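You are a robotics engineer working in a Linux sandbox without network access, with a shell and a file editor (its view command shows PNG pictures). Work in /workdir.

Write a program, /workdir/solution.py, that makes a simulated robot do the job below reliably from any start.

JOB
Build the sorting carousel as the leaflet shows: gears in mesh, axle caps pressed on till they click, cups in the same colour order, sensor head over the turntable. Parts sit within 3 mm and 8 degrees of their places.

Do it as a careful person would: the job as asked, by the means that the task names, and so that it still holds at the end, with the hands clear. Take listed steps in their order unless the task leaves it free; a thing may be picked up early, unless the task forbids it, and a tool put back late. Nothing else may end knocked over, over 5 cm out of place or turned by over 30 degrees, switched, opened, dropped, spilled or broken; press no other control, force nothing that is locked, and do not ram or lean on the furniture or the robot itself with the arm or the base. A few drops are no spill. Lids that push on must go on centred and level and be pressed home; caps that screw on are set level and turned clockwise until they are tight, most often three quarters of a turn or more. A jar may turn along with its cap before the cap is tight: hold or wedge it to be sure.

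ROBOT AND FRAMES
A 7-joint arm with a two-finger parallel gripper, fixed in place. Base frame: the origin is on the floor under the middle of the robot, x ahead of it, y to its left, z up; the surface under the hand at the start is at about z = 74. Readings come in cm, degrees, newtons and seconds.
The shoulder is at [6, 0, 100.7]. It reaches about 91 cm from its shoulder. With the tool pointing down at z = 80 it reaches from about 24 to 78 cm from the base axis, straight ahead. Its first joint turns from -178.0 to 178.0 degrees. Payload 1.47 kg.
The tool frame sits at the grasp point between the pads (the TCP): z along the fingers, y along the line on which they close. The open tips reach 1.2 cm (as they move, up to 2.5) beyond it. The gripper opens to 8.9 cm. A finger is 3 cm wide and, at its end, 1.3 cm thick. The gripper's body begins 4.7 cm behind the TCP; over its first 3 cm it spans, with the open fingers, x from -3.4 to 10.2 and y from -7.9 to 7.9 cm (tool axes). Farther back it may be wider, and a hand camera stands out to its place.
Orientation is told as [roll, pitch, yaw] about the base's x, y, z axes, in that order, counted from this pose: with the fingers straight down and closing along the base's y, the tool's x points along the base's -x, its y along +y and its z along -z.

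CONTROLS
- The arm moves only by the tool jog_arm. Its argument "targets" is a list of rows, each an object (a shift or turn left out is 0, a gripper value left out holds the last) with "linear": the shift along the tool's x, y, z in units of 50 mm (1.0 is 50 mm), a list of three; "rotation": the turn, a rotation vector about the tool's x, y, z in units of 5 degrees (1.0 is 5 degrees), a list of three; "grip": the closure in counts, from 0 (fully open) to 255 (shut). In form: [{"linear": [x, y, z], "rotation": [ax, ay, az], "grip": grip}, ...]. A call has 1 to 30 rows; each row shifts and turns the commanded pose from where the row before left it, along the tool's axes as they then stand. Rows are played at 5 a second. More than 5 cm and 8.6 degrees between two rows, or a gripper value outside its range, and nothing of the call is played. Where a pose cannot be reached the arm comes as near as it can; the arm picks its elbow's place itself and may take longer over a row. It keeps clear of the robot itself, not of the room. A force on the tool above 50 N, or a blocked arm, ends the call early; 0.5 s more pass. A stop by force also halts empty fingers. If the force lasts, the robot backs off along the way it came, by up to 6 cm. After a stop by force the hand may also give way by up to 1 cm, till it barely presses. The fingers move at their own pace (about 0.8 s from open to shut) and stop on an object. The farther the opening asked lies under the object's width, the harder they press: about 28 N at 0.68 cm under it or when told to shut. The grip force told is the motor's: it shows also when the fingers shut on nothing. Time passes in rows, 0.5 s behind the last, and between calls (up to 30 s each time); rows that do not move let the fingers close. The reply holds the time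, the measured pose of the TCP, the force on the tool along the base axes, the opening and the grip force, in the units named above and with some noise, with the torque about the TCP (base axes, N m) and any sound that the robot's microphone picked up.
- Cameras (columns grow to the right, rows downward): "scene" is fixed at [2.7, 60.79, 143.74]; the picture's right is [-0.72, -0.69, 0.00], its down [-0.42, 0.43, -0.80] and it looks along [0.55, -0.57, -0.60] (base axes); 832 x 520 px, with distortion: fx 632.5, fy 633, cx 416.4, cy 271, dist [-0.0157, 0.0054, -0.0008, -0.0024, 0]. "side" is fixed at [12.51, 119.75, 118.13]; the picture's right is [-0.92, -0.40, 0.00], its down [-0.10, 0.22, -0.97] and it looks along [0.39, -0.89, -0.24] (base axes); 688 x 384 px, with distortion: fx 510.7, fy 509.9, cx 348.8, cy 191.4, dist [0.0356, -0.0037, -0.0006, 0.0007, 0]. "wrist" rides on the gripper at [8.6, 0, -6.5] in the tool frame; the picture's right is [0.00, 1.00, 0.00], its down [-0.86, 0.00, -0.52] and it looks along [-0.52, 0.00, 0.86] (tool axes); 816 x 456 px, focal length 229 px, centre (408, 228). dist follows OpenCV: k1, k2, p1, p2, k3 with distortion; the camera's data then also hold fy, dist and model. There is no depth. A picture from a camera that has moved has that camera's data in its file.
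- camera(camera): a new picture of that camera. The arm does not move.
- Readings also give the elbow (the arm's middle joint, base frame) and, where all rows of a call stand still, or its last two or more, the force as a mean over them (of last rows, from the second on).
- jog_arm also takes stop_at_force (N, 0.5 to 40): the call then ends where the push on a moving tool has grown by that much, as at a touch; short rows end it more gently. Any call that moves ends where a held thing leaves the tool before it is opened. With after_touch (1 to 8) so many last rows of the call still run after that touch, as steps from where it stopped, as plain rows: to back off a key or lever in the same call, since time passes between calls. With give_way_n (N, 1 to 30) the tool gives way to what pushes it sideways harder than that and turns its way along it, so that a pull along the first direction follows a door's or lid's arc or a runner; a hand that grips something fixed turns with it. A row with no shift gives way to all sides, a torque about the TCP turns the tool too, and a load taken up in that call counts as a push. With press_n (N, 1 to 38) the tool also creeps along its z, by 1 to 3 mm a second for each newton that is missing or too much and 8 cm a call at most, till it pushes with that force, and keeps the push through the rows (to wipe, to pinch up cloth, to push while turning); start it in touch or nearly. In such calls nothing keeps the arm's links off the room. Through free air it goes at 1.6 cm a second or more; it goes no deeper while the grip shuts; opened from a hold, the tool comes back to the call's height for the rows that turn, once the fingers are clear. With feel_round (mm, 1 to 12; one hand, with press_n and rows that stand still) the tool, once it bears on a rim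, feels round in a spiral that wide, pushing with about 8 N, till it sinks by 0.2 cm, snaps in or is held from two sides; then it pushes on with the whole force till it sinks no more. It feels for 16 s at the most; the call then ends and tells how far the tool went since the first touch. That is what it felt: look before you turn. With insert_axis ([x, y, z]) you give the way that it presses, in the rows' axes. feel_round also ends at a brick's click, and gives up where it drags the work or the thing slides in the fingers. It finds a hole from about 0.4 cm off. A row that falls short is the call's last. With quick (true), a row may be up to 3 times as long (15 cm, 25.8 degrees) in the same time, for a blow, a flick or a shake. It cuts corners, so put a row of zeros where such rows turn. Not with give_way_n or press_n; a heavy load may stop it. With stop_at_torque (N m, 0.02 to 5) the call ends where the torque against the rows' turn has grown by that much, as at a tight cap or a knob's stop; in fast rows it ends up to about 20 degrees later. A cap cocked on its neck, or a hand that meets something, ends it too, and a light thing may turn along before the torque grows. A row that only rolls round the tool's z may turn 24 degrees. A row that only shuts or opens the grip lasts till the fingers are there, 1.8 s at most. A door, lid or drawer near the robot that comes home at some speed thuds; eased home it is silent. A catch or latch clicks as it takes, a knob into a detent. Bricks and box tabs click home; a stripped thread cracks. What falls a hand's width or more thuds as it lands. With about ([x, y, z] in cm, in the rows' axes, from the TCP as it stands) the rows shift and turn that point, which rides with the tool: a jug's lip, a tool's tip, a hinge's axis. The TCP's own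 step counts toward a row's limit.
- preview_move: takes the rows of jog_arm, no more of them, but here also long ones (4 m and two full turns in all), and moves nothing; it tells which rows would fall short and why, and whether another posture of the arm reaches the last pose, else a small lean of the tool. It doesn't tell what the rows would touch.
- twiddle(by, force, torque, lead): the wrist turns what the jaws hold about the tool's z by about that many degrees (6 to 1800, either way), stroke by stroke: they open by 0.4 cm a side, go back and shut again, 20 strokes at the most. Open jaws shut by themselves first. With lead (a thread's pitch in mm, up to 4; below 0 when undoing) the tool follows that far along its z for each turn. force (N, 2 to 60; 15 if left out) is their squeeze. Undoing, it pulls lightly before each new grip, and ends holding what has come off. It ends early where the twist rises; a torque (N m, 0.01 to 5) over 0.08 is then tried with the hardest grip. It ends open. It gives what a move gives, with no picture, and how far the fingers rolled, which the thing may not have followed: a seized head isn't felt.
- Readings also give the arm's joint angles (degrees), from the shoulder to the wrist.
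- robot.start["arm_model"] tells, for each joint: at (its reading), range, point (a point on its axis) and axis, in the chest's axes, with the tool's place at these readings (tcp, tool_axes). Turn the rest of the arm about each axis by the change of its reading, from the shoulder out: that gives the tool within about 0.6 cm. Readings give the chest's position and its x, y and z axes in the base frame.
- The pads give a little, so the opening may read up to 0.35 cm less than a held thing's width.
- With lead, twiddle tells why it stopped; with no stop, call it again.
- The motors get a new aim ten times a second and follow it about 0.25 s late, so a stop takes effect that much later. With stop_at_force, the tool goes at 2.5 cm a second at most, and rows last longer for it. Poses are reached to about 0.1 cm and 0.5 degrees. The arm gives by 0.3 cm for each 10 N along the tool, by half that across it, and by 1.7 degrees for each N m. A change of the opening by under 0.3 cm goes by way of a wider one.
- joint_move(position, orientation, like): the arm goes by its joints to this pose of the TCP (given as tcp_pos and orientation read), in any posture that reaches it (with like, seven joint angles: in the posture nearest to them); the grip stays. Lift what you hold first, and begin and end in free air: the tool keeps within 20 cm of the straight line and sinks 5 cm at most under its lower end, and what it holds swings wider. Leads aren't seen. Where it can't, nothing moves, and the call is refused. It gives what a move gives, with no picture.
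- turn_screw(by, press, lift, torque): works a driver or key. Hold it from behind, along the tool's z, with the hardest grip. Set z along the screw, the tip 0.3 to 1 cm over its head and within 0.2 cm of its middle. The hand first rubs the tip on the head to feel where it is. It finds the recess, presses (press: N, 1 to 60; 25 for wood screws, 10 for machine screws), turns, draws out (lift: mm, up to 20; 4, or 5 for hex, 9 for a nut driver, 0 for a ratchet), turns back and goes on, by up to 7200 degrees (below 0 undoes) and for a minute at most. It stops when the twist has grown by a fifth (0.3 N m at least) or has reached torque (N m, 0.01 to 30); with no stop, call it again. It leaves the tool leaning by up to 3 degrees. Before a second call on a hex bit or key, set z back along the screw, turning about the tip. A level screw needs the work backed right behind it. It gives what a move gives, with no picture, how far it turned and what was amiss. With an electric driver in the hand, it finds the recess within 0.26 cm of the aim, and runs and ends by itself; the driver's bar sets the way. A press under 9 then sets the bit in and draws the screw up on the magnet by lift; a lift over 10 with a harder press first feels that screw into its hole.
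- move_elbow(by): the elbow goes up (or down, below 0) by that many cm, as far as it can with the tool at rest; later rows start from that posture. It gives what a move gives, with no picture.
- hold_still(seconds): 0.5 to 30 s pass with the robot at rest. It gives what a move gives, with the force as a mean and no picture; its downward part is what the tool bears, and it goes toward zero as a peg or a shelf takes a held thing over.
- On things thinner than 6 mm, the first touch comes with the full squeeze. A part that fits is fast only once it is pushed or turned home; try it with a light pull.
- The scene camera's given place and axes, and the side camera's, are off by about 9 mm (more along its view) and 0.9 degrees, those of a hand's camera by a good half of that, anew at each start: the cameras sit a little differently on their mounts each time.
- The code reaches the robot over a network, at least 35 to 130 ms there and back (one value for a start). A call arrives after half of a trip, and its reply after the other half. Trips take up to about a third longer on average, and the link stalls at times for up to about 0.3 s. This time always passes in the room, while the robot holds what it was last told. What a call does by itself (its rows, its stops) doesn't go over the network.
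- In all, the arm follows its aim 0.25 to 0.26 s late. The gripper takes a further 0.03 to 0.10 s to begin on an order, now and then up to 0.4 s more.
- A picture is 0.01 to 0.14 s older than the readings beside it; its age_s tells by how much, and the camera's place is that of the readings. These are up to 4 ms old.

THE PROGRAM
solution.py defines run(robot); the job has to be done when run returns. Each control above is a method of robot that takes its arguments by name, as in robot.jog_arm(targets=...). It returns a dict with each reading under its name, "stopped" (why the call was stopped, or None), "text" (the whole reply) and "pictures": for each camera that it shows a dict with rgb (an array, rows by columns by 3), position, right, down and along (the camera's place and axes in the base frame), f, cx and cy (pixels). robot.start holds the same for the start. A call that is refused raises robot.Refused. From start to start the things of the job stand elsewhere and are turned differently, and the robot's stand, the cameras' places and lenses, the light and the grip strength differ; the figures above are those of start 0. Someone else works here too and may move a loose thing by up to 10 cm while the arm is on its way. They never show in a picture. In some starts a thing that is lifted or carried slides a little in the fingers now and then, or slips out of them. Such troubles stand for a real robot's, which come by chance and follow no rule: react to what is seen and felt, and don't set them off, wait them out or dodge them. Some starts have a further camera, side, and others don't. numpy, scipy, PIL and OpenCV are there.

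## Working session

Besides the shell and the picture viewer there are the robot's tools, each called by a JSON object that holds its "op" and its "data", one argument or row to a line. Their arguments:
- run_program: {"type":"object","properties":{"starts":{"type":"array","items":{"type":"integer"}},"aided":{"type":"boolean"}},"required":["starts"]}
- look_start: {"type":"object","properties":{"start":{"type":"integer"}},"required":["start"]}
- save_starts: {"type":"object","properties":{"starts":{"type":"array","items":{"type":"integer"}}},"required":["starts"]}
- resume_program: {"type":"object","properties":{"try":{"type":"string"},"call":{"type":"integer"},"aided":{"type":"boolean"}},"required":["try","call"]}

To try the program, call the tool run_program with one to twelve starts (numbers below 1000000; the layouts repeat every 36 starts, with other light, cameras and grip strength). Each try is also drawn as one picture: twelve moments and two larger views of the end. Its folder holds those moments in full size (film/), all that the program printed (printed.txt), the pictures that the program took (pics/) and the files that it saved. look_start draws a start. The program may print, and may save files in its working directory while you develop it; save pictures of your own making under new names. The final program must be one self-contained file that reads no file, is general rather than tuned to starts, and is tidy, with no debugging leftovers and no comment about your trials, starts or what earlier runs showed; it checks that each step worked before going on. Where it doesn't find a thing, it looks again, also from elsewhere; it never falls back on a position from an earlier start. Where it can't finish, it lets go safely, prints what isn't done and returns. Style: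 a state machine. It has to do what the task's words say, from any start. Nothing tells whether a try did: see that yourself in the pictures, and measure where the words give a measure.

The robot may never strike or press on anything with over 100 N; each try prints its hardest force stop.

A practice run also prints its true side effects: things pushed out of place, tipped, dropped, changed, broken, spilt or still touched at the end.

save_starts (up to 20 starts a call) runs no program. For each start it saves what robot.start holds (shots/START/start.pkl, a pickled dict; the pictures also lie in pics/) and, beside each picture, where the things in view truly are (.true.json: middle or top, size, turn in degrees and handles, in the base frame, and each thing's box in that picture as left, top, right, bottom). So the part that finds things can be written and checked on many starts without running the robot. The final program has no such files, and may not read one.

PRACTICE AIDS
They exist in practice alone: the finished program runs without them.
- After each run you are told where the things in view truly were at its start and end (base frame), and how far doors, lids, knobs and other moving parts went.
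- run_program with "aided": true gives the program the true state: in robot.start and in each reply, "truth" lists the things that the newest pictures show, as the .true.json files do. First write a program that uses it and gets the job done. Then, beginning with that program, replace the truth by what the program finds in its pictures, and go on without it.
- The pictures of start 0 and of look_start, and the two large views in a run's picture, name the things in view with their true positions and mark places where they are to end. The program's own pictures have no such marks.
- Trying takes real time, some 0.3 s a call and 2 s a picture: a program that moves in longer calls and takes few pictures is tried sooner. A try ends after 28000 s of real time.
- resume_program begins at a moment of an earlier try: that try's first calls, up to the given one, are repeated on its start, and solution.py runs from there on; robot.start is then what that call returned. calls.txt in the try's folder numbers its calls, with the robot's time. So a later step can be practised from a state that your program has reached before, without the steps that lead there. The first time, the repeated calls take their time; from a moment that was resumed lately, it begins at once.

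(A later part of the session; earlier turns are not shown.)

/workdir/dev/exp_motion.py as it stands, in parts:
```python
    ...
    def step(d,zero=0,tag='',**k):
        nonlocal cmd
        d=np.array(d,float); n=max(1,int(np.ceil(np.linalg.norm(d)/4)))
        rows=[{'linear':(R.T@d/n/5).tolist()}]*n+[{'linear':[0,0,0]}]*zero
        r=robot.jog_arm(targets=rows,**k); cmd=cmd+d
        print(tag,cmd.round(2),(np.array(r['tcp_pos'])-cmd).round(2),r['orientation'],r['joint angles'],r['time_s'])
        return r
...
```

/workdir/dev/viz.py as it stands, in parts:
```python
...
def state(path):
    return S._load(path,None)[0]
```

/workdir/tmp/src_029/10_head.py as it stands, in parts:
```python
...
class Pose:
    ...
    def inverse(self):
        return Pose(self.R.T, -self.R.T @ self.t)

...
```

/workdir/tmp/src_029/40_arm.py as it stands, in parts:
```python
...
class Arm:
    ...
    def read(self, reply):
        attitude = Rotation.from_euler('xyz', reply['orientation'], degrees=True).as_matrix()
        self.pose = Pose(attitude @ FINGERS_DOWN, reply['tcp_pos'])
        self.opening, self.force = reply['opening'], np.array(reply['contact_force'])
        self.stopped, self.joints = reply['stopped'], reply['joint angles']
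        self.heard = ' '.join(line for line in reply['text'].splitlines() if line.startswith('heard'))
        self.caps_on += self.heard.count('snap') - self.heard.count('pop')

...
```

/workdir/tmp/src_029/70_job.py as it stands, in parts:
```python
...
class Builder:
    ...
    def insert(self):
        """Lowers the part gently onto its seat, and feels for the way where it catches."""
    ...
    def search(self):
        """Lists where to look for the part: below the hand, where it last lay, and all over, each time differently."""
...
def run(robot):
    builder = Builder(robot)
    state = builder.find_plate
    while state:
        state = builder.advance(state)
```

```bash
cd /workdir; for s in 40 42 43 44 45 46 48 49; do f=runs/029_start$s/log.txt; echo "$s snaps $(grep -c 'heard: snap' $f) pops $(grep -c 'heard: pop' $f) leant $(grep -c 'leant' $f) feel $(grep -c 'feel_round' $f) maxF $(python - <<E
import re,numpy as np
print(round(max(np.linalg.norm(eval(m)) for m in re.findall(r' F (\[[^\]]*\])',open('$f').read())),1))
E
) $(grep '^finish' $f | sed 's/.*cpu//' | cut -c1-150)"; done; dev/sum.sh 029_start42 029_start46 029_start48 029_start45 029_start43 | grep -E '^==|!!|FEEL' | sed 's/the arm did not get there (stopped in ro/SLIP/g' | cut -c1-330
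```

```text
40 snaps 4 pops 0 leant 0 feel 1 maxF 14.7  0.7 red cup 0.72/280; green cup 0.80/220; blue cup 0.70/280; yellow cup 1.00/280; sensor head 0.95/278
42 snaps 4 pops 0 leant 0 feel 0 maxF 13.3  0.9 red cup 0.68/280; green cup 0.56/202; blue cup 0.77/228; yellow cup 0.96/280; sensor head 0.95/278
43 snaps 4 pops 0 leant 0 feel 0 maxF 12.6  0.8 red cup 0.75/280; green cup 0.73/216; blue cup 0.80/280; yellow cup 0.95/280; sensor head 0.94/278
44 snaps 4 pops 0 leant 0 feel 0 maxF 13.3  0.9 red cup 0.65/280; green cup 0.58/186; blue cup 0.75/280; yellow cup 0.96/280; sensor head 0.94/278
45 snaps 4 pops 0 leant 0 feel 0 maxF 14.2  0.7 red cup 0.83/280; green cup 0.66/189; blue cup 0.81/280; yellow cup 1.00/280; sensor head 0.94/278
46 snaps 4 pops 0 leant 0 feel 1 maxF 13.1  0.8 red cup 0.68/280; green cup 0.71/219; blue cup 0.77/280; yellow cup 0.95/280; sensor head 0.94/278
48 snaps 4 pops 0 leant 0 feel 2 maxF 13.0  0.7 red cup 0.75/280; green cup 0.58/197; blue cup 0.79/280; yellow cup 0.95/280; sensor head 0.93/278
49 snaps 4 pops 0 leant 0 feel 0 maxF 12.7  0.9 red cup 0.65/280; green cup 0.78/218; blue cup 0.75/280; yellow cup 0.96/280; sensor head 0.95/278
== 029_start42
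cap small: A0.99/c1.46/l0 C#188 c1.25 / !!SLIP!! E#199 0.71/a89/z-0.00 R8.21/l-4>-18/a90 <put_down205> !!SLIP!! E#216 0.72/a97/z0.90 R6.33/l-1>58/a38 <put_down228> E#238 0.97/a0/z0.00 A1.00/c1.46/l0 C#245 c1.57 0.40/0.40 g0.07 s-0.06 K#259 [0.75 0.36 0.4]
== 029_start46
bush large: <survey23> A0.78/c3.21/l17 !!nothing of the right width is between th!! E#39 0.90/a0/z0.00 A0.72/c2.87/l10 C#45 c1.96 / !!the part has left the fingers!! E#56 0.87/a1/z1.00 R4.71/l-23>-26/a2 <put_down66> E#74 0.90/a0/z0.00 A0.91/c2.71/l10 C#81 c2.03 0.69/0.74 g1.21 K#87 [0.78 0.56 0.63]
crank: I0.78 A0.83/c0.73/l0 C#253 c0.30 0.66/0.78 FEEL g0.00 K#261 [0.66 0.68 0.33]
red cup: I0.73 A0.81/c0.91/l0 C#304 c0.64 / !!SLIP!! E#315 0.75/a0/z0.00 I0.75 A0.80/c0.91/l0 C#324 c0.77 0.67/0.75 g0.05 K#330 [0.92 0.91 0.37]
== 029_start48
small: I0.96 A0.96/c2.73/l10 C#124 c2.25 0.86/0.87 FEEL g-0.01 K#133 [0.96 0.94 0.3]
cap small: A1.00/c1.74/l0 C#174 c1.13 / !!SLIP!! E#185 0.81/a0/z0.00 A1.00/c1.88/l0 C#192 c1.19 0.79/0.85 g0.07 s-0.06 K#202 [0.62 0.21 0.24]
crank: I0.84 A0.87/c0.72/l0 C#226 c0.58 0.87/0.86 FEEL g0.04 K#234 [0.72 0.71 0.31]
red cup: I0.85 A0.83/c0.91/l0 C#280 c0.41 / !!SLIP!! E#291 0.90/a1/z1.03 R1.43/l10>10/a0 <put_down303> E#311 0.82/a0/z0.00 I0.81 A0.86/c0.91/l0 C#322 c0.48 0.71/0.77 g0.04 K#333 [0.93 0.94 0.34]
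== 029_start45
bush small: A0.96/c0.94/l0 C#60 c1.08 / !!SLIP!! E#71 0.97/a89/z-0.04 R3.62/l-7>58/a26 <put_down81> E#89 0.95/a0/z0.00 A0.95/c0.94/l0 C#97 c0.80 0.89/0.90 g0.23 K#107 [0.72 0.44 0.46]
== 029_start43
bush large: <survey23> A0.88/c2.69/l10 C#29 c2.07 / !!SLIP!! E#40 0.92/a0/z0.00 A0.71/c6.05/l0 C#49 c3.00 0.93/0.94 g1.67 K#57 [0.83 0.72 0.53]
```

{"op": "run_program", "data": {
  "starts": [50,51,52,53,54,55,56,57,58,59,60,61]
}}

```text
start 50: the program ran to its end; ended at 646 s after 354 calls; force stops 0; side effects: sc bush1 on the floor; picture: runs/030_start50/film.png
truly, at the start (base frame, cm): large gear middle [58.8, -13.8, 75.9], turned 154.0 degrees; medium gear middle [75.9, -40.8, 74.5], turned 67.0 degrees; small gear middle [59.5, -27.1, 74.5], turned 12.0 degrees; pinion middle [48.1, -24.2, 75.9], turned -52.0 degrees; brass bush middle [50.3, 11.3, 74.7], turned 105.0 degrees; brass bush middle [49.3, -35.3, 74.7], turned 127.0 degrees; brass bush middle [60.1, -4.2, 74.7], turned 150.0 degrees; brass bush middle [46.4, -14.7, 74.7], turned -34.0 degrees; turntable middle [82.5, 26.1, 75.5], turned -56.0 degrees; red sorting cup middle [54.6, 17.5, 75.2], turned -72.0 degrees; green sorting cup middle [58.4, 7.1, 75.2], turned -123.0 degrees; blue sorting cup middle [67.7, 15.5, 75.2], turned -13.0 degrees; yellow sorting cup middle [55.1, 26.6, 75.2], turned -73.0 degrees; crank handle middle [56.2, -47.3, 75.8], turned -66.0 degrees; square mast middle [60.2, -37.6, 74.7], turned 28.0 degrees; sensor head middle [69.8, -24.8, 75.2], turned -74.0 degrees
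truly, at the end (base frame, cm): large gear middle [58.8, -13.8, 75.9], turned 154.0 degrees; medium gear middle [75.9, -40.8, 74.5], turned 67.0 degrees; small gear middle [59.5, -27.1, 74.5], turned 12.0 degrees; pinion middle [48.1, -24.2, 75.9], turned -52.0 degrees; brass bush middle [69.0, -8.0, 75.7], turned 47.0 degrees; brass bush middle [71.8, 15.7, 0.9], turned 29.0 degrees; brass bush middle [71.0, -1.8, 75.7], turned 99.0 degrees; brass bush middle [72.0, -11.4, 75.7], turned -63.0 degrees; turntable middle [82.5, 26.1, 75.5], turned -56.0 degrees; red sorting cup middle [54.6, 17.5, 75.2], turned -72.0 degrees; green sorting cup middle [58.4, 7.1, 75.2], turned -123.0 degrees; blue sorting cup middle [67.7, 15.5, 75.2], turned -13.0 degrees; yellow sorting cup middle [55.1, 26.6, 75.2], turned -73.0 degrees; crank handle middle [56.2, -47.3, 75.8], turned -66.0 degrees; square mast middle [60.2, -37.6, 74.7], turned 28.0 degrees; sensor head middle [69.8, -24.8, 75.2], turned -74.0 degrees
bush for the small gear: the arm did not get there (stopped in row 8: the held thing left the tool; the commanded pose is now the measured one)
bush for the pinion: the part is not to be found
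bush for the pinion: the part is not to be found
bush for the pinion: the part is not to be found
bush for the pinion: the part is not to be found
bush for the pinion: the part is not to be found
bush for the pinion: the part is not to be found
bush for the pinion: the part is not to be found
bush for the pinion: the part is not to be found
bush for the pinion: the part is not to be found
bush for the pinion: the part is not to be found
bush for the pinion: the part is not to be found
bush for the pinion: the part is not to be found
bush for the pinion: the part is not to be found
bush for the pinion: the part is not to be found
bush for the pinion: the part is not to be found
bush for the pinion: the part is not to be found
Not done: bush for the pinion, large gear, medium gear, small gear, pinion, cap for the medium gear, cap for the small gear, turntable, crank, cap for the large gear, cap for the pinion, red cup, green cup, blue cup, yellow cup, mast, sensor head
real 978 calls 353

start 51: the program ran to its end; ended at 834 s after 394 calls; force stops 0; side effects: none; picture: runs/030_start51/film.png
truly, at the start (base frame, cm): large gear middle [64.0, -17.5, 75.9], turned 17.0 degrees; medium gear middle [60.2, -31.7, 74.5], turned -37.0 degrees; small gear middle [44.7, -27.8, 74.5], turned -136.0 degrees; pinion middle [40.6, -34.8, 75.9], turned -85.0 degrees; brass bush middle [64.9, 26.5, 74.7], turned 174.0 degrees; brass bush middle [44.9, 18.7, 74.7], turned 132.0 degrees; brass bush middle [56.0, -24.6, 74.7], turned 98.0 degrees; brass bush middle [38.7, 11.4, 74.7], turned -26.0 degrees; turntable middle [64.9, 38.3, 75.5], turned 18.0 degrees; red sorting cup middle [41.5, 45.9, 75.2], turned 39.0 degrees; green sorting cup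 middle [38.6, 25.7, 75.2], turned -1.0 degrees; blue sorting cup middle [34.5, 17.5, 75.2], turned 23.0 degrees; yellow sorting cup middle [46.5, -2.3, 75.2], turned 20.0 degrees; crank handle middle [40.2, -13.2, 75.8], turned 73.0 degrees; square mast middle [34.1, -21.1, 74.7], turned 3.0 degrees; sensor head middle [38.9, 4.0, 75.2], turned 84.0 degrees
truly, at the end (base frame, cm): large gear middle [56.0, 8.2, 78.3], turned 90.0 degrees; medium gear middle [54.0, 2.0, 76.9], turned -111.0 degrees; small gear middle [57.0, -1.4, 76.9], turned -138.0 degrees; pinion middle [55.2, -4.7, 78.3], turned 175.0 degrees; brass bush middle [54.0, 2.0, 75.7], turned 119.0 degrees; brass bush middle [56.0, 8.2, 75.7], turned 69.0 degrees; brass bush middle [55.2, -4.7, 75.7], turned 112.0 degrees; brass bush middle [57.0, -1.4, 75.7], turned -23.0 degrees; turntable middle [56.0, 8.2, 80.8], turned 90.0 degrees; red sorting cup middle [59.1, 5.2, 81.0], turned 25.0 degrees; green sorting cup middle [59.1, 11.2, 81.0], turned -1.0 degrees; blue sorting cup middle [53.0, 11.2, 81.0], turned -51.0 degrees; yellow sorting cup middle [53.0, 5.2, 81.0], turned 95.0 degrees; crank handle middle [53.8, -4.5, 81.1], turned 175.0 degrees; square mast middle [56.0, 16.6, 80.1], turned 180.0 degrees; sensor head middle [56.0, 14.3, 84.5], turned -90.0 degrees
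bush for the small gear: nothing of the right width is between the fingers
The carousel is built.
real 1169 calls 393

start 52: the program ran to its end; ended at 878 s after 409 calls; force stops 0; side effects: none; picture: runs/030_start52/film.png
truly, at the start (base frame, cm): large gear middle [66.8, -20.8, 75.9], turned -86.0 degrees; medium gear middle [55.6, -24.8, 74.5], turned 1.0 degrees; small gear middle [68.0, -38.5, 74.5], turned -166.0 degrees; pinion middle [56.5, -14.6, 75.9], turned -24.0 degrees; brass bush middle [48.8, 6.2, 74.7], turned -136.0 degrees; brass bush middle [65.7, 21.9, 74.7], turned 39.0 degrees; brass bush middle [37.7, -3.6, 74.7], turned -165.0 degrees; brass bush middle [45.3, -6.9, 74.7], turned -59.0 degrees; turntable middle [70.4, 39.8, 75.5], turned -133.0 degrees; red sorting cup middle [39.3, 25.4, 75.2], turned -76.0 degrees; green sorting cup middle [48.5, 30.4, 75.2], turned 21.0 degrees; blue sorting cup middle [55.8, 26.1, 75.2], turned -122.0 degrees; yellow sorting cup middle [40.8, 6.1, 75.2], turned -78.0 degrees; crank handle middle [45.1, -32.9, 75.8], turned 42.0 degrees; square mast middle [39.5, -20.1, 74.7], turned 0.0 degrees; sensor head middle [45.3, -20.0, 75.2], turned -118.0 degrees
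truly, at the end (base frame, cm): large gear middle [61.0, 8.2, 78.3], turned 1.0 degrees; medium gear middle [59.0, 2.0, 76.9], turned -76.0 degrees; small gear middle [62.0, -1.3, 76.9], turned 155.0 degrees; pinion middle [60.2, -4.7, 78.3], turned 174.0 degrees; brass bush middle [62.0, -1.4, 75.7], turned -155.0 degrees; brass bush middle [61.0, 8.2, 75.7], turned -96.0 degrees; brass bush middle [60.3, -4.7, 75.7], turned -180.0 degrees; brass bush middle [59.0, 2.0, 75.7], turned -28.0 degrees; turntable middle [61.0, 8.2, 80.8], turned -89.0 degrees; red sorting cup middle [64.1, 5.2, 81.0], turned -165.0 degrees; green sorting cup middle [64.0, 11.4, 81.0], turned 48.0 degrees; blue sorting cup middle [58.0, 11.2, 81.0], turned 164.0 degrees; yellow sorting cup middle [58.0, 5.1, 81.0], turned -49.0 degrees; crank handle middle [58.8, -4.5, 81.1], turned 174.0 degrees; square mast middle [61.0, 16.7, 80.1], turned -180.0 degrees; sensor head middle [61.0, 14.3, 84.5], turned -90.0 degrees
bush for the medium gear: nothing of the right width is between the fingers
The carousel is built.
real 1188 calls 408

start 53: the program ran to its end; ended at 3427 s after 989 calls; force stops 0; side effects: sc mast on the floor; picture: runs/030_start53/film.png
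truly, at the start (base frame, cm): large gear middle [66.6, -24.9, 75.9], turned 25.0 degrees; medium gear middle [64.6, -36.1, 74.5], turned -14.0 degrees; small gear middle [54.5, -44.8, 74.5], turned 110.0 degrees; pinion middle [41.5, -40.2, 75.9], turned 102.0 degrees; brass bush middle [72.4, -15.4, 74.7], turned 54.0 degrees; brass bush middle [38.7, 22.4, 74.7], turned -29.0 degrees; brass bush middle [47.9, -6.7, 74.7], turned -95.0 degrees; brass bush middle [50.1, -38.9, 74.7], turned -93.0 degrees; turntable middle [68.8, 25.7, 75.5], turned 107.0 degrees; red sorting cup middle [40.4, 9.3, 75.2], turned -5.0 degrees; green sorting cup middle [47.6, 0.1, 75.2], turned 56.0 degrees; blue sorting cup middle [46.7, 11.6, 75.2], turned -10.0 degrees; yellow sorting cup middle [42.5, 35.5, 75.2], turned -86.0 degrees; crank handle middle [41.2, -10.9, 75.8], turned -143.0 degrees; square mast middle [36.5, -30.6, 74.7], turned -1.0 degrees; sensor head middle [54.6, -28.8, 75.2], turned 136.0 degrees
truly, at the end (base frame, cm): large gear middle [61.0, -1.8, 78.3], turned 90.0 degrees; medium gear middle [59.0, -8.0, 76.9], turned -92.0 degrees; small gear middle [62.0, -11.4, 76.9], turned 86.0 degrees; pinion middle [60.3, -14.7, 78.3], turned 174.0 degrees; brass bush middle [61.0, -1.8, 75.7], turned 139.0 degrees; brass bush middle [62.0, -11.4, 75.7], turned -150.0 degrees; brass bush middle [59.0, -8.0, 75.7], turned -168.0 degrees; brass bush middle [60.3, -14.7, 75.7], turned -91.0 degrees; turntable middle [61.0, -1.8, 80.8], turned 180.0 degrees; red sorting cup middle [64.1, -4.8, 81.0], turned -96.0 degrees; green sorting cup middle [64.1, 1.2, 81.0], turned 101.0 degrees; blue sorting cup middle [58.0, 1.2, 81.0], turned -70.0 degrees; yellow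 sorting cup middle [58.0, -4.7, 81.0], turned -27.0 degrees; crank handle middle [58.8, -14.6, 81.1], turned 174.0 degrees; square mast middle [32.3, -23.4, 0.7], turned 167.0 degrees; sensor head middle [54.6, -28.8, 75.2], turned 136.0 degrees
mast: the arm did not get there (stopped in row 17: the held thing left the tool; the commanded pose is now the measured one)
mast: the part is not to be found
mast: the part is not to be found
mast: the part is not to be found
mast: the part is not to be found
mast: the part is not to be found
mast: the part is not to be found
mast: the part is not to be found
mast: the part is not to be found
mast: the part is not to be found
mast: the part is not to be found
mast: the part is not to be found
mast: the part is not to be found
mast: the part is not to be found
mast: the part is not to be found
mast: the part is not to be found
Not done: mast, sensor head
real 3116 calls 988

start 54: the program ran to its end; ended at 800 s after 359 calls; force stops 0; side effects: none; picture: runs/030_start54/film.png
truly, at the start (base frame, cm): large gear middle [72.6, -30.2, 75.9], turned -32.0 degrees; medium gear middle [66.6, -56.4, 74.5], turned -74.0 degrees; small gear middle [50.0, -26.6, 74.5], turned 144.0 degrees; pinion middle [68.0, -44.4, 75.9], turned 73.0 degrees; brass bush middle [40.5, 7.3, 74.7], turned -161.0 degrees; brass bush middle [52.2, -15.9, 74.7], turned -50.0 degrees; brass bush middle [62.7, -37.1, 74.7], turned -55.0 degrees; brass bush middle [58.4, -32.3, 74.7], turned -38.0 degrees; turntable middle [68.4, 18.8, 75.5], turned -100.0 degrees; red sorting cup middle [51.9, -0.5, 75.2], turned -25.0 degrees; green sorting cup middle [44.4, 12.7, 75.2], turned 89.0 degrees; blue sorting cup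 middle [45.1, 28.2, 75.2], turned -53.0 degrees; yellow sorting cup middle [56.1, 26.0, 75.2], turned -27.0 degrees; crank handle middle [54.6, -39.4, 75.8], turned -3.0 degrees; square mast middle [42.7, -37.7, 74.7], turned 15.0 degrees; sensor head middle [45.6, -53.0, 75.2], turned -177.0 degrees
truly, at the end (base frame, cm): large gear middle [66.0, -6.8, 78.3], turned -91.0 degrees; medium gear middle [64.0, -13.0, 76.9], turned 52.0 degrees; small gear middle [67.0, -16.4, 76.9], turned 84.0 degrees; pinion middle [65.3, -19.7, 78.3], turned -2.0 degrees; brass bush middle [65.2, -19.7, 75.7], turned 136.0 degrees; brass bush middle [66.0, -6.8, 75.7], turned -142.0 degrees; brass bush middle [67.0, -16.4, 75.7], turned -46.0 degrees; brass bush middle [64.0, -13.0, 75.7], turned 15.0 degrees; turntable middle [66.0, -6.8, 80.8], turned 179.0 degrees; red sorting cup middle [69.0, -9.9, 81.0], turned -102.0 degrees; green sorting cup middle [69.1, -3.9, 81.0], turned 118.0 degrees; blue sorting cup middle [63.1, -3.7, 81.0], turned -128.0 degrees; yellow sorting cup middle [63.0, -9.8, 81.0], turned 18.0 degrees; crank handle middle [63.8, -19.7, 81.1], turned 178.0 degrees; square mast middle [66.0, 1.6, 80.1], turned 180.0 degrees; sensor head middle [66.0, -0.7, 84.5], turned -90.0 degrees
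The carousel is built.
real 1122 calls 358

start 55: the program ran to its end; ended at 1046 s after 455 calls; force stops 0; side effects: none; picture: runs/030_start55/film.png
truly, at the start (base frame, cm): large gear middle [65.2, -17.4, 75.9], turned 151.0 degrees; medium gear middle [66.7, -39.0, 74.5], turned 28.0 degrees; small gear middle [57.5, -28.8, 74.5], turned 26.0 degrees; pinion middle [49.5, -39.0, 75.9], turned 76.0 degrees; brass bush middle [46.8, -11.9, 74.7], turned -89.0 degrees; brass bush middle [37.9, -11.2, 74.7], turned 37.0 degrees; brass bush middle [48.3, -30.1, 74.7], turned -87.0 degrees; brass bush middle [43.9, 0.2, 74.7], turned 21.0 degrees; turntable middle [58.3, 31.9, 75.5], turned -4.0 degrees; red sorting cup middle [40.1, 28.5, 75.2], turned 103.0 degrees; green sorting cup middle [54.2, 43.6, 75.2], turned 6.0 degrees; blue sorting cup middle [69.5, 26.7, 75.2], turned 170.0 degrees; yellow sorting cup middle [48.3, 13.6, 75.2], turned 142.0 degrees; crank handle middle [39.8, 8.3, 75.8], turned 10.0 degrees; square mast middle [39.3, -22.1, 74.7], turned 18.0 degrees; sensor head middle [57.1, -37.6, 75.2], turned 72.0 degrees
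truly, at the end (base frame, cm): large gear middle [61.0, 8.2, 78.3], turned -1.0 degrees; medium gear middle [59.0, 1.9, 76.9], turned -55.0 degrees; small gear middle [62.0, -1.4, 76.9], turned -6.0 degrees; pinion middle [60.3, -4.7, 78.3], turned 177.0 degrees; brass bush middle [61.0, 8.2, 75.7], turned -8.0 degrees; brass bush middle [62.0, -1.4, 75.7], turned 86.0 degrees; brass bush middle [60.2, -4.7, 75.7], turned 39.0 degrees; brass bush middle [59.0, 2.0, 75.7], turned -41.0 degrees; turntable middle [61.0, 8.2, 80.8], turned -92.0 degrees; red sorting cup middle [64.0, 5.1, 81.0], turned 10.0 degrees; green sorting cup middle [64.2, 11.2, 81.0], turned 34.0 degrees; blue sorting cup middle [58.1, 11.3, 81.0], turned 109.0 degrees; yellow sorting cup middle [57.9, 5.3, 81.0], turned 125.0 degrees; crank handle middle [58.8, -4.7, 81.1], turned 177.0 degrees; square mast middle [61.0, 16.6, 80.1], turned 180.0 degrees; sensor head middle [61.0, 14.3, 84.5], turned -90.0 degrees
bush for the small gear: the arm did not get there (stopped in row 17: the held thing left the tool; the commanded pose is now the measured one)
bush for the pinion: the arm did not get there (stopped in row 15: the held thing left the tool; the commanded pose is now the measured one)
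The carousel is built.
real 1396 calls 454

start 56: the program ran to its end; ended at 1117 s after 465 calls; force stops 0; side effects: none; picture: runs/030_start56/film.png
truly, at the start (base frame, cm): large gear middle [60.2, -26.3, 75.9], turned 142.0 degrees; medium gear middle [63.8, -42.1, 74.5], turned -95.0 degrees; small gear middle [49.6, -36.0, 74.5], turned 108.0 degrees; pinion middle [44.1, -7.7, 75.9], turned -102.0 degrees; brass bush middle [37.4, 2.8, 74.7], turned 37.0 degrees; brass bush middle [42.7, -21.2, 74.7], turned -118.0 degrees; brass bush middle [37.0, -11.2, 74.7], turned -111.0 degrees; brass bush middle [38.5, -46.5, 74.7], turned 96.0 degrees; turntable middle [58.9, 31.5, 75.5], turned 179.0 degrees; red sorting cup middle [38.2, 23.4, 75.2], turned -22.0 degrees; green sorting cup middle [54.6, 18.2, 75.2], turned 157.0 degrees; blue sorting cup middle [30.9, 29.6, 75.2], turned 166.0 degrees; yellow sorting cup middle [47.7, 38.1, 75.2], turned -59.0 degrees; crank handle middle [52.9, -43.2, 75.8], turned 148.0 degrees; square mast middle [31.9, -29.1, 74.7], turned -11.0 degrees; sensor head middle [37.5, -39.5, 75.2], turned -131.0 degrees
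truly, at the end (base frame, cm): large gear middle [56.0, 3.2, 78.3], turned 2.0 degrees; medium gear middle [54.0, -3.0, 76.9], turned 10.0 degrees; small gear middle [57.0, -6.4, 76.9], turned 92.0 degrees; pinion middle [55.2, -9.7, 78.3], turned -10.0 degrees; brass bush middle [54.0, -3.0, 75.7], turned -114.0 degrees; brass bush middle [56.0, 3.2, 75.7], turned -26.0 degrees; brass bush middle [57.0, -6.4, 75.7], turned -93.0 degrees; brass bush middle [55.3, -9.7, 75.7], turned 8.0 degrees; turntable middle [56.0, 3.2, 80.8], turned 91.0 degrees; red sorting cup middle [59.1, 0.1, 81.0], turned -111.0 degrees; green sorting cup middle [59.0, 6.3, 81.0], turned 144.0 degrees; blue sorting cup middle [53.0, 6.1, 81.0], turned 75.0 degrees; yellow sorting cup middle [53.0, 0.1, 81.0], turned -28.0 degrees; crank handle middle [53.8, -9.5, 81.1], turned 170.0 degrees; square mast middle [56.0, 11.7, 80.1], turned 180.0 degrees; sensor head middle [56.0, 9.4, 84.5], turned -90.0 degrees
small gear: nothing of the right width is between the fingers
sensor head: the arm did not get there (stopped in row 18: the held thing left the tool; the commanded pose is now the measured one)
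The carousel is built.
real 1400 calls 464

start 57: the program ran to its end; ended at 724 s after 339 calls; force stops 0; side effects: none; picture: runs/030_start57/film.png
truly, at the start (base frame, cm): large gear middle [45.0, -48.9, 75.9], turned -94.0 degrees; medium gear middle [34.8, -45.0, 74.5], turned -47.0 degrees; small gear middle [43.2, -20.2, 74.5], turned 144.0 degrees; pinion middle [43.4, -9.2, 75.9], turned -125.0 degrees; brass bush middle [50.7, 16.2, 74.7], turned -159.0 degrees; brass bush middle [38.0, -1.3, 74.7], turned 58.0 degrees; brass bush middle [57.0, 18.7, 74.7], turned -5.0 degrees; brass bush middle [48.1, -27.3, 74.7], turned 95.0 degrees; turntable middle [68.1, 25.5, 75.5], turned 165.0 degrees; red sorting cup middle [49.5, 22.9, 75.2], turned 38.0 degrees; green sorting cup middle [42.0, 5.5, 75.2], turned -132.0 degrees; blue sorting cup middle [41.8, 32.4, 75.2], turned 55.0 degrees; yellow sorting cup middle [36.0, -8.3, 75.2], turned -63.0 degrees; crank handle middle [56.3, -37.8, 75.8], turned -88.0 degrees; square mast middle [35.5, -31.9, 74.7], turned 7.0 degrees; sensor head middle [34.9, -19.3, 75.2], turned -132.0 degrees
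truly, at the end (base frame, cm): large gear middle [56.0, -1.8, 78.3], turned 90.0 degrees; medium gear middle [54.0, -8.0, 76.9], turned -110.0 degrees; small gear middle [57.0, -11.4, 76.9], turned 108.0 degrees; pinion middle [55.2, -14.7, 78.3], turned 176.0 degrees; brass bush middle [56.0, -1.8, 75.7], turned -111.0 degrees; brass bush middle [55.3, -14.7, 75.7], turned 15.0 degrees; brass bush middle [57.0, -11.4, 75.7], turned -110.0 degrees; brass bush middle [54.0, -8.0, 75.7], turned 34.0 degrees; turntable middle [56.0, -1.8, 80.8], turned 91.0 degrees; red sorting cup middle [59.2, -4.8, 81.0], turned -53.0 degrees; green sorting cup middle [59.1, 1.3, 81.0], turned -101.0 degrees; blue sorting cup middle [53.0, 1.1, 81.0], turned -19.0 degrees; yellow sorting cup middle [53.0, -4.9, 81.0], turned -3.0 degrees; crank handle middle [53.8, -14.6, 81.1], turned 176.0 degrees; square mast middle [56.0, 6.7, 80.1], turned -180.0 degrees; sensor head middle [56.0, 4.3, 84.5], turned -90.0 degrees
The carousel is built.
real 1017 calls 338

start 58: the program ran to its end; ended at 750 s after 335 calls; force stops 0; side effects: none; picture: runs/030_start58/film.png
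truly, at the start (base frame, cm): large gear middle [65.2, -19.8, 75.9], turned -66.0 degrees; medium gear middle [62.5, -38.4, 74.5], turned -3.0 degrees; small gear middle [45.2, -29.2, 74.5], turned 144.0 degrees; pinion middle [54.9, -20.0, 75.9], turned 166.0 degrees; brass bush middle [31.8, 24.2, 74.7], turned -110.0 degrees; brass bush middle [37.0, -10.1, 74.7], turned -52.0 degrees; brass bush middle [54.9, 21.3, 74.7], turned 11.0 degrees; brass bush middle [59.2, -31.8, 74.7], turned 146.0 degrees; turntable middle [52.5, 32.0, 75.5], turned 92.0 degrees; red sorting cup middle [39.1, 27.6, 75.2], turned -99.0 degrees; green sorting cup middle [41.3, 13.6, 75.2], turned 100.0 degrees; blue sorting cup middle [67.5, 16.8, 75.2], turned 113.0 degrees; yellow sorting cup middle [37.6, 4.8, 75.2], turned -26.0 degrees; crank handle middle [47.8, -46.9, 75.8], turned -24.0 degrees; square mast middle [33.6, -22.4, 74.7], turned 16.0 degrees; sensor head middle [41.8, -37.4, 75.2], turned 62.0 degrees
truly, at the end (base frame, cm): large gear middle [56.0, 3.2, 78.3], turned 0.0 degrees; medium gear middle [54.0, -3.0, 76.9], turned -75.0 degrees; small gear middle [57.0, -6.4, 76.9], turned 131.0 degrees; pinion middle [55.2, -9.7, 78.3], turned -5.0 degrees; brass bush middle [57.0, -6.4, 75.7], turned -158.0 degrees; brass bush middle [54.0, -3.0, 75.7], turned 170.0 degrees; brass bush middle [56.0, 3.2, 75.7], turned 41.0 degrees; turntable middle [56.0, 3.2, 80.8], turned 0.0 degrees; red sorting cup middle [59.1, 0.2, 81.0], turned 170.0 degrees; green sorting cup middle [59.1, 6.3, 81.0], turned 131.0 degrees; blue sorting cup middle [53.0, 6.2, 81.0], turned 55.0 degrees; yellow sorting cup middle [53.0, 0.2, 81.0], turned 3.0 degrees; crank handle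 middle [53.8, -9.5, 81.1], turned 175.0 degrees; square mast middle [56.0, 11.6, 80.1], turned 180.0 degrees; sensor head middle [56.0, 9.3, 84.5], turned -90.0 degrees; axle cap middle [56.0, 3.2, 83.2], turned 161.0 degrees
The carousel is built.
real 1098 calls 334

start 59: the program ran to its end; ended at 856 s after 410 calls; force stops 0; side effects: none; picture: runs/030_start59/film.png
truly, at the start (base frame, cm): large gear middle [47.9, -18.3, 75.9], turned 167.0 degrees; medium gear middle [48.1, -39.4, 74.5], turned 20.0 degrees; small gear middle [60.3, -54.9, 74.5], turned -11.0 degrees; pinion middle [37.0, -16.9, 75.9], turned 80.0 degrees; brass bush middle [54.2, -31.1, 74.7], turned 19.0 degrees; brass bush middle [48.5, -7.9, 74.7], turned -165.0 degrees; brass bush middle [73.2, 2.0, 74.7], turned 23.0 degrees; brass bush middle [46.4, -46.4, 74.7], turned 87.0 degrees; turntable middle [70.8, 19.2, 75.5], turned -14.0 degrees; red sorting cup middle [42.4, 23.9, 75.2], turned -113.0 degrees; green sorting cup middle [35.7, -7.3, 75.2], turned 176.0 degrees; blue sorting cup middle [46.4, 6.6, 75.2], turned 70.0 degrees; yellow sorting cup middle [44.7, -1.2, 75.2], turned -162.0 degrees; crank handle middle [45.1, -31.5, 75.8], turned -98.0 degrees; square mast middle [40.5, -35.3, 74.7], turned 8.0 degrees; sensor head middle [60.6, -30.2, 75.2], turned 91.0 degrees
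truly, at the end (base frame, cm): large gear middle [61.0, -6.8, 78.3], turned 0.0 degrees; medium gear middle [59.0, -13.0, 76.9], turned -39.0 degrees; small gear middle [62.0, -16.4, 76.9], turned -70.0 degrees; pinion middle [60.2, -19.7, 78.3], turned -7.0 degrees; brass bush middle [62.0, -16.4, 75.7], turned -53.0 degrees; brass bush middle [59.0, -13.0, 75.7], turned 130.0 degrees; brass bush middle [61.0, -6.8, 75.7], turned 57.0 degrees; brass bush middle [60.2, -19.7, 75.7], turned 93.0 degrees; turntable middle [61.0, -6.8, 80.8], turned -91.0 degrees; red sorting cup middle [64.0, -9.9, 81.0], turned 153.0 degrees; green sorting cup middle [64.2, -3.9, 81.0], turned 85.0 degrees; blue sorting cup middle [58.0, -3.7, 81.0], turned 26.0 degrees; yellow sorting cup middle [57.9, -9.7, 81.0], turned -118.0 degrees; crank handle middle [58.8, -19.6, 81.1], turned 173.0 degrees; square mast middle [61.0, 1.6, 80.1], turned 180.0 degrees; sensor head middle [61.0, -0.7, 84.5], turned -90.0 degrees
cap for the medium gear: the part has slid too far in the fingers
The carousel is built.
real 1196 calls 409

start 60: the program ran to its end; ended at 919 s after 422 calls; force stops 0; side effects: none; picture: runs/030_start60/film.png
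truly, at the start (base frame, cm): large gear middle [52.7, -36.2, 75.9], turned 153.0 degrees; medium gear middle [74.8, -40.1, 74.5], turned -57.0 degrees; small gear middle [58.9, -19.6, 74.5], turned 163.0 degrees; pinion middle [70.2, -27.2, 75.9], turned -23.0 degrees; brass bush middle [56.0, -5.8, 74.7], turned 53.0 degrees; brass bush middle [80.9, 4.5, 74.7], turned -143.0 degrees; brass bush middle [58.8, 15.1, 74.7], turned -111.0 degrees; brass bush middle [81.3, 13.3, 74.7], turned -112.0 degrees; turntable middle [65.3, 38.5, 75.5], turned 179.0 degrees; red sorting cup middle [51.6, 11.5, 75.2], turned -119.0 degrees; green sorting cup middle [56.0, 0.3, 75.2], turned -178.0 degrees; blue sorting cup middle [53.2, 33.4, 75.2], turned 65.0 degrees; yellow sorting cup middle [53.0, 45.4, 75.2], turned -177.0 degrees; crank handle middle [76.9, -15.5, 75.8], turned -21.0 degrees; square mast middle [50.2, -23.3, 74.7], turned 0.0 degrees; sensor head middle [51.2, -12.0, 75.2], turned -150.0 degrees
truly, at the end (base frame, cm): large gear middle [71.0, 8.2, 78.3], turned 90.0 degrees; medium gear middle [69.0, 2.0, 76.9], turned 53.0 degrees; small gear middle [72.0, -1.4, 76.9], turned 129.0 degrees; pinion middle [70.3, -4.7, 78.3], turned 177.0 degrees; brass bush middle [70.2, -4.7, 75.7], turned 32.0 degrees; brass bush middle [71.0, 8.2, 75.7], turned -71.0 degrees; brass bush middle [69.0, 2.0, 75.7], turned 158.0 degrees; brass bush middle [72.0, -1.4, 75.7], turned -47.0 degrees; turntable middle [71.0, 8.2, 80.8], turned -178.0 degrees; red sorting cup middle [74.2, 5.3, 81.0], turned -26.0 degrees; green sorting cup middle [73.9, 11.3, 81.0], turned -131.0 degrees; blue sorting cup middle [67.8, 11.1, 81.0], turned -7.0 degrees; yellow sorting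 cup middle [68.1, 5.1, 81.0], turned -146.0 degrees; crank handle middle [68.8, -4.6, 81.1], turned 177.0 degrees; square mast middle [71.0, 16.7, 80.1], turned 0.0 degrees; sensor head middle [71.0, 14.3, 84.5], turned -90.0 degrees
The carousel is built.
real 1298 calls 421

start 61: the program ran to its end; ended at 802 s after 400 calls; force stops 0; side effects: none; picture: runs/030_start61/film.png
truly, at the start (base frame, cm): large gear middle [58.3, 26.2, 75.9], turned -70.0 degrees; medium gear middle [61.9, 14.3, 74.5], turned -54.0 degrees; small gear middle [42.4, 16.2, 74.5], turned -164.0 degrees; pinion middle [55.2, 9.3, 75.9], turned -161.0 degrees; brass bush middle [47.9, 7.3, 74.7], turned 108.0 degrees; brass bush middle [38.9, 20.5, 74.7], turned 38.0 degrees; brass bush middle [24.1, 24.8, 74.7], turned 59.0 degrees; brass bush middle [55.1, -7.3, 74.7], turned 6.0 degrees; turntable middle [23.3, 71.2, 75.5], turned -73.0 degrees; red sorting cup middle [9.0, 47.3, 75.2], turned 139.0 degrees; green sorting cup middle [7.1, 60.9, 75.2], turned 158.0 degrees; blue sorting cup middle [0.4, 43.4, 75.2], turned 143.0 degrees; yellow sorting cup middle [35.6, 57.5, 75.2], turned -131.0 degrees; crank handle middle [21.2, 33.4, 75.8], turned -159.0 degrees; square mast middle [40.9, 4.2, 74.7], turned 49.0 degrees; sensor head middle [64.7, 4.0, 75.2], turned 118.0 degrees
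truly, at the end (base frame, cm): large gear middle [37.4, 41.9, 78.3], turned -46.0 degrees; medium gear middle [40.3, 36.1, 76.9], turned -118.0 degrees; small gear middle [44.8, 35.8, 76.9], turned 131.0 degrees; pinion middle [45.9, 32.2, 78.3], turned 40.0 degrees; brass bush middle [44.8, 35.8, 75.7], turned 135.0 degrees; brass bush middle [37.3, 41.9, 75.7], turned 12.0 degrees; brass bush middle [40.3, 36.1, 75.7], turned 63.0 degrees; brass bush middle [45.9, 32.2, 75.7], turned 60.0 degrees; turntable middle [37.4, 41.9, 80.8], turned -45.0 degrees; red sorting cup middle [41.6, 41.9, 81.0], turned 20.0 degrees; green sorting cup middle [37.3, 46.2, 81.0], turned -170.0 degrees; blue sorting cup middle [33.1, 41.9, 81.0], turned 52.0 degrees; yellow sorting cup middle [37.3, 37.7, 81.0], turned -102.0 degrees; crank handle middle [44.9, 31.3, 81.1], turned -140.0 degrees; square mast middle [31.4, 47.9, 80.1], turned -135.0 degrees; sensor head middle [33.1, 46.2, 84.5], turned -45.0 degrees
The carousel is built.
real 1085 calls 399
```

```bash
cd /workdir; for s in 50 53; do echo == $s; grep -m1 "^calibrate" runs/030_start$s/log.txt | cut -c1-200; grep -m1 -B9 -A9 "held thing left" runs/030_start$s/log.txt | grep -v "^TROUBLE" | cut -c1-215; done; dev/sum.sh 030_start59 030_start55 030_start56| grep -E '^==|!!' | sed 's/the arm did not get there (stopped in ro/SLIP/g' | cut -c1-300
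```

```text
== 50
calibrate [None] ->11 cpu 2.0 match 0.88 [-0.02 -0.88 -3.17  0.5  -0.4   0.24 -0.39  0.3  -0.01] plate [70.98 -5.38 74.  ] -90.17
inspect [bush for the small gear] ->52 cpu 0.0 
choose [bush for the small gear] ->52 cpu 0.0 
    #53 jog_ 14  t 149.3 [49.35, -35.37, 81.71] err [ 0.12 -0.09  0.01] F [0.6, 0.7, 0.0] o 3.13 j37 3.2 82.3 1.7s 
    #54 camera off [-0.01  0.02 -0.01] 1.3s
approach [bush for the small gear] ->54 cpu 7.0 [ 49.32 -35.24  74.69] yaw 0.0 sure 0.93 cost 0.94 lean 0 twist 81
    #55 jog_ 4  t 155.6 [49.29, -35.21, 80.58] err [-0.03  0.03 -0.02] F [-0.3, 0.0, -0.1] o 3.13 j37 3.0 82.4 1.5s 
    #56 jog_ 10 {'stop_at_force': 8} t 158.2 [49.3, -35.23, 76.76] err [-0.02  0.01  0.06] F [1.4, 0.4, -0.3] o 3.13 j37 2.7 82.0 0.8s 
    #57 jog_ 1  t 159.4 [49.3, -35.24, 76.78] err [ 0.   -0.    0.04] F [0.1, 0.2, 0.1] o 1.77 j37 2.7 82.0 0.9s mean force: [-0.02, -0.04, 0.37]
pick [bush for the small gear] ->57 cpu 0.0 
    #58 jog_ 16  t 162.0 [50.3, -33.88, 87.44] err [-21.66 -22.46   0.06] F [2.1, 2.5, 0.0] o 0.0 j37 2.7 80.7 1.3s heard: thud, thud | stopped in row 8: the held thing left the tool; the commanded pose is now the m
carry [bush for the small gear] ->58 cpu 0.6 cost 0.68 drop 0.4 twist 80
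    #59 jog_ 1  t 163.2 [50.08, -34.24, 87.43] err [-0.19 -0.32 -0.01] F [0.1, 0.4, 0.2] o 2.46 j37 2.4 80.9 0.6s mean force: [-0.24, -0.12, 0.14] | heard: thud
    #60 jog_ 3  t 164.3 [50.08, -34.24, 87.43] err [-0.19 -0.32 -0.01] F [0.0, 0.2, -0.5] o 2.46 j37 2.4 80.9 0.5s mean force: [-0.12, -0.09, 0.0]
    #61 jog_ 1  t 165.7 [50.08, -34.24, 87.43] err [-0.19 -0.32 -0.01] F [-0.1, -0.2, -0.1] o 8.83 j37 2.4 80.9 0.5s mean force: [0.09, 0.37, 0.22]
recover [bush for the small gear] ->61 cpu 0.0 
search [bush for the small gear] ->61 cpu 0.6 
    #62 jog_ 10  t 169.1 [48.42, -29.71, 87.1] err [-0.18 -0.25  0.  ] F [0.5, 0.0, 1.0] o 8.83 j37 8.3 40.9 1.0s 
    #63 camera off [-0.   -0.04  0.  ] 1.3s
== 53
calibrate [None] ->11 cpu 1.5 match 0.93 [ 0.99 -0.37 -0.07 -0.59 -0.24 -0.02 -0.49  0.19 -0.73] plate [60.99 -5.37 74.  ] -90.07
    #312 move 0 {'by': 8} t 673.6 [57.98, -4.62, 87.81] err [0.03 0.03 0.01] F [-0.8, 0.1, -1.2] o 8.9 j37 28.6 -73.5 0.7s out of reach, approached as far as the arm can: row 1
    #313 jog_ 30  t 680.6 [37.35, -25.36, 88.37] err [-0.11 -0.04  0.03] F [0.2, -0.5, 0.5] o 2.86 j37 14.8 95.5 2.3s 
    #314 jog_ 7  t 682.6 [36.62, -26.21, 82.07] err [ 0.   -0.04 -0.04] F [0.0, -0.1, 0.2] o 2.86 j37 15.9 122.1 1.0s 
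    #315 camera off [0.02 0.05 0.01] 1.1s
approach [mast] ->315 cpu 1.6 [ 36.53 -30.53  74.7 ] yaw 88.5 sure 0.91 cost 0.30 lean 35 twist 48
    #316 jog_ 5  t 685.4 [36.6, -29.46, 81.01] err [ 0.04 -0.03  0.  ] F [0.9, -0.6, -0.5] o 2.86 j37 13.0 123.3 1.3s 
    #317 jog_ 10 {'stop_at_force': 8} t 688.0 [36.59, -29.38, 77.09] err [ 0.03  0.05 -0.02] F [-0.2, 0.6, -0.1] o 2.86 j37 11.8 134.2 1.1s 
    #318 jog_ 1  t 689.3 [36.59, -29.41, 77.11] err [ 0.01 -0.    0.01] F [-0.4, 0.4, 0.0] o 1.43 j37 11.8 134.1 0.6s mean force: [0.08, 0.01, 0.24]
pick [mast] ->318 cpu 0.0 
    #319 jog_ 30  t 693.4 [44.04, -17.49, 89.34] err [-12.65 -19.83  -2.28] F [-0.1, 1.1, 1.4] o 0.0 j37 23.8 62.9 2.0s heard: thud, thud, thud | stopped in row 17: the held thing left the tool; the commanded pose i
carry [mast] ->319 cpu 0.3 cost 0.00 drop 0 twist -80
    #320 jog_ 1  t 694.6 [43.98, -17.67, 89.34] err [-0.06 -0.15  0.04] F [0.1, -0.6, 0.0] o 2.19 j37 23.7 63.0 0.5s mean force: [-0.2, -0.34, -0.01]
    #321 jog_ 3  t 695.8 [43.98, -17.67, 89.34] err [-0.06 -0.15  0.04] F [-0.4, -0.1, 0.7] o 2.19 j37 23.7 63.0 0.5s mean force: [0.29, 0.14, -0.08]
    #322 jog_ 1  t 697.2 [43.98, -17.67, 89.34] err [-0.06 -0.15  0.04] F [-0.3, -0.7, 0.5] o 8.86 j37 23.7 63.0 0.5s mean force: [-0.02, 0.1, 0.05]
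recover [mast] ->322 cpu 0.0 
search [mast] ->322 cpu 0.4 
    #323 jog_ 13  t 700.8 [41.47, -13.56, 87.79] err [-0.01 -0.22  0.01] F [-0.1, -0.3, 0.0] o 8.86 j37 8.2 37.7 1.3s 
    #324 camera off [-0.01  0.   -0.  ] 1.4s
== 030_start59
cap medium: A1.00/c1.46/l0 C#163 c1.25 0.76/0.88 C#163 c31.33 / !!the part has slid too far in the fingers!! <put_down169> E#177 1.00/a0/z0.00 A1.00/c1.46/l0 C#185 c1.70 0.73/0.95 g0.08 s-0.02 K#196 [0.98 0.98 0.32]
== 030_start55
bush small: A0.92/c0.94/l0 C#58 c0.80 / !!SLIP!! E#69 0.85/a89/z1.00 R5.80/l5>58/a38 <put_down81> E#89 0.86/a0/z0.00 A0.91/c0.94/l0 C#97 c0.76 0.77/0.79 g0.15 K#105 [0.87 0.77 0.33]
bush pinion: A0.88/c0.94/l0 C#111 c0.78 / !!SLIP!! E#122 0.85/a1/z1.53 R0.18/l1>0/a0 <put_down132> E#140 0.89/a0/z0.00 A0.91/c0.94/l0 C#147 c0.74 0.83/0.85 g0.11 K#155 [0.83 0.62 0.53]
== 030_start56
small: I0.96 A0.93/c2.62/l0 !!nothing of the right width is between th!! E#138 0.94/a0/z0.00 I0.95 A0.95/c2.67/l0 C#148 c1.90 0.92/0.93 g0.01 K#157 [0.96 0.31 0.28]
sensor head: A1.00/c0.12/l0 C#396 c0.00 / !!SLIP!! E#407 0.86/a89/z-0.01 R61.97/l19>58/a50 <put_down419> E#427 0.87/a90/z0.00 R2.92/l-6>58/a26 <put_down438> E#446 0.91/a0/z0.00 A0.93/c0.19/l0 C#455 c0.00 0.67/0.81 g-0.02 K#462 [0.92 0.9 0.45]
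```

```bash
cd /workdir && cat > dev/slips.py <<'E'
"""Every real slip in the logs: where the tool was, in the plate's frame, and where the part was found."""
import sys,glob,re; sys.path.insert(0,'/workdir/dev')
from viz import *
for f in sorted(glob.glob('/workdir/runs/0*/log.txt')):
    L=open(f).read().split('\n'); run=f.split('/')[-2]
    if run<sys.argv[1]: continue
    for i,l in enumerate(L):
        if 'held thing left' in l and l.startswith('    #'):
            n=int(l.split()[0][1:]); ss=[s for s in sorted(glob.glob(f[:-7]+'s*.pkl')) if int(s[-7:-4])<n]
            try: b=state(max(ss,key=lambda s:int(s.split('/s')[-1][:-4])))
            except Exception: continue
            p=np.array(eval(re.search(r't [\d.]+ (\[[^\]]*\])',l).group(1))); inv=b.world.plate.inverse()
            ex=next((m for m in L[i:i+60] if m.startswith('examine') and float(m.split('sure ')[1][:4])>0.4),'')
            print(run[:3],run[9:],b.step.name[:10].ljust(10),'row',re.search(r'row (\d+)',l).group(1),'from',inv(b.arm.pose.t)[:2].round(0),'stop',inv(p).round(0),'edge',b.world.near_edge,ex.split(' at ')[-1][:42])
E
python dev/slips.py 019
```

```text
019 11 blue cup   row 16 from [-17. -24.] stop [-9. -9. 15.] edge -27.0 [51.88 23.99 75.19] askew 0 low 0.00
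019 11 yellow cup row 17 from [-40. -16.] stop [-5. -5. 15.] edge -27.0 [58.5  31.77 75.19] askew 0 low 0.00
020 13 bush for t row 7 from [ 1. 11.] stop [ 1. 11. 13.] edge -27.0 [6.54 9.47 0.69] askew 0 low 0.00
020 13 pinion     row 19 from [23.  4.] stop [16.  2. 14.] edge -27.0 [19.81  3.55  1.9 ] askew 0 low 0.00
021 21 bush for t row 7 from [-22.  -6.] stop [-21.  -6.  13.] edge -27.0 [-21.47  -5.39   0.69] askew 0 low 0.00
021 21 red cup    row 14 from [-28.  -7.] stop [-15.  -2.  15.] edge -27.0 [-22.8   -4.42   1.19] askew 0 low 0.00
021 21 blue cup   row 15 from [-38. -14.] stop [-18.  -7.  15.] edge -27.0 [-28.08 -17.98   1.19] askew 0 low 0.00
021 21 blue cup   row 7 from [-28. -18.] stop [-28. -18.  15.] edge -27.0 [-27.95 -17.86   1.19] askew 0 low 0.00
024 4 bush for t row 10 from [ 8. -7.] stop [14. -9. 14.] edge -27.0 [19.78 -6.07  0.69] askew 0 low 0.00
027 36 bush for t row 27 from [23.  7.] stop [ 8.  2. 14.] edge -27.0 [12.01  2.7   1.7 ] askew 5 low 0.93
029 42 cap for th row 14 from [-11. -15.] stop [ 5.  1. 14.] edge -27.0 [  7.33 -13.42   0.88] askew 89 low -0.00
029 42 cap for th row 30 from [  7. -13.] stop [-19. -15.  14.] edge -27.0 [-8.92 -5.35  1.83] askew 97 low 0.90
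029 43 bush for t row 12 from [-7. 12.] stop [-6.  7. 14.] edge -27.0 [-6.53  8.58  0.69] askew 0 low 0.00
029 45 bush for t row 13 from [ -9. -19.] stop [ 4. -2. 13.] edge -27.0 [ -4.51 -15.28   0.85] askew 89 low -0.04
029 46 red cup    row 8 from [-30. -15.] stop [-30. -15.  15.] edge -27.0 [-30.34 -15.21   1.19] askew 0 low 0.00
029 48 cap for th row 11 from [ 8. 12.] stop [ 6.  1. 13.] edge -27.0 [ 1.5  15.03  0.79] askew 0 low 0.00
029 48 red cup    row 20 from [-30. -15.] stop [-3.  1. 15.] edge -27.0 [-12.61  -4.21   2.24] askew 1 low 1.03
030 50 bush for t row 8 from [ 30. -22.] stop [ 29. -21.  13.] edge -27.0 
030 53 mast       row 17 from [ 24. -24.] stop [ 12. -17.  15.] edge -27.0 
030 55 bush for t row 17 from [ 16. -23.] stop [ 6.  1. 13.] edge -27.0 [ 6.   -3.91  1.89] askew 89 low 1.00
030 55 bush for t row 15 from [ 35. -13.] stop [10. -1. 13.] edge -27.0 [17.5  -6.13  2.24] askew 1 low 1.53
030 56 sensor hea row 18 from [ 38. -18.] stop [-2. -3. 15.] edge -27.0 [  3.16 -11.15   1.21] askew 89 low -0.01
```

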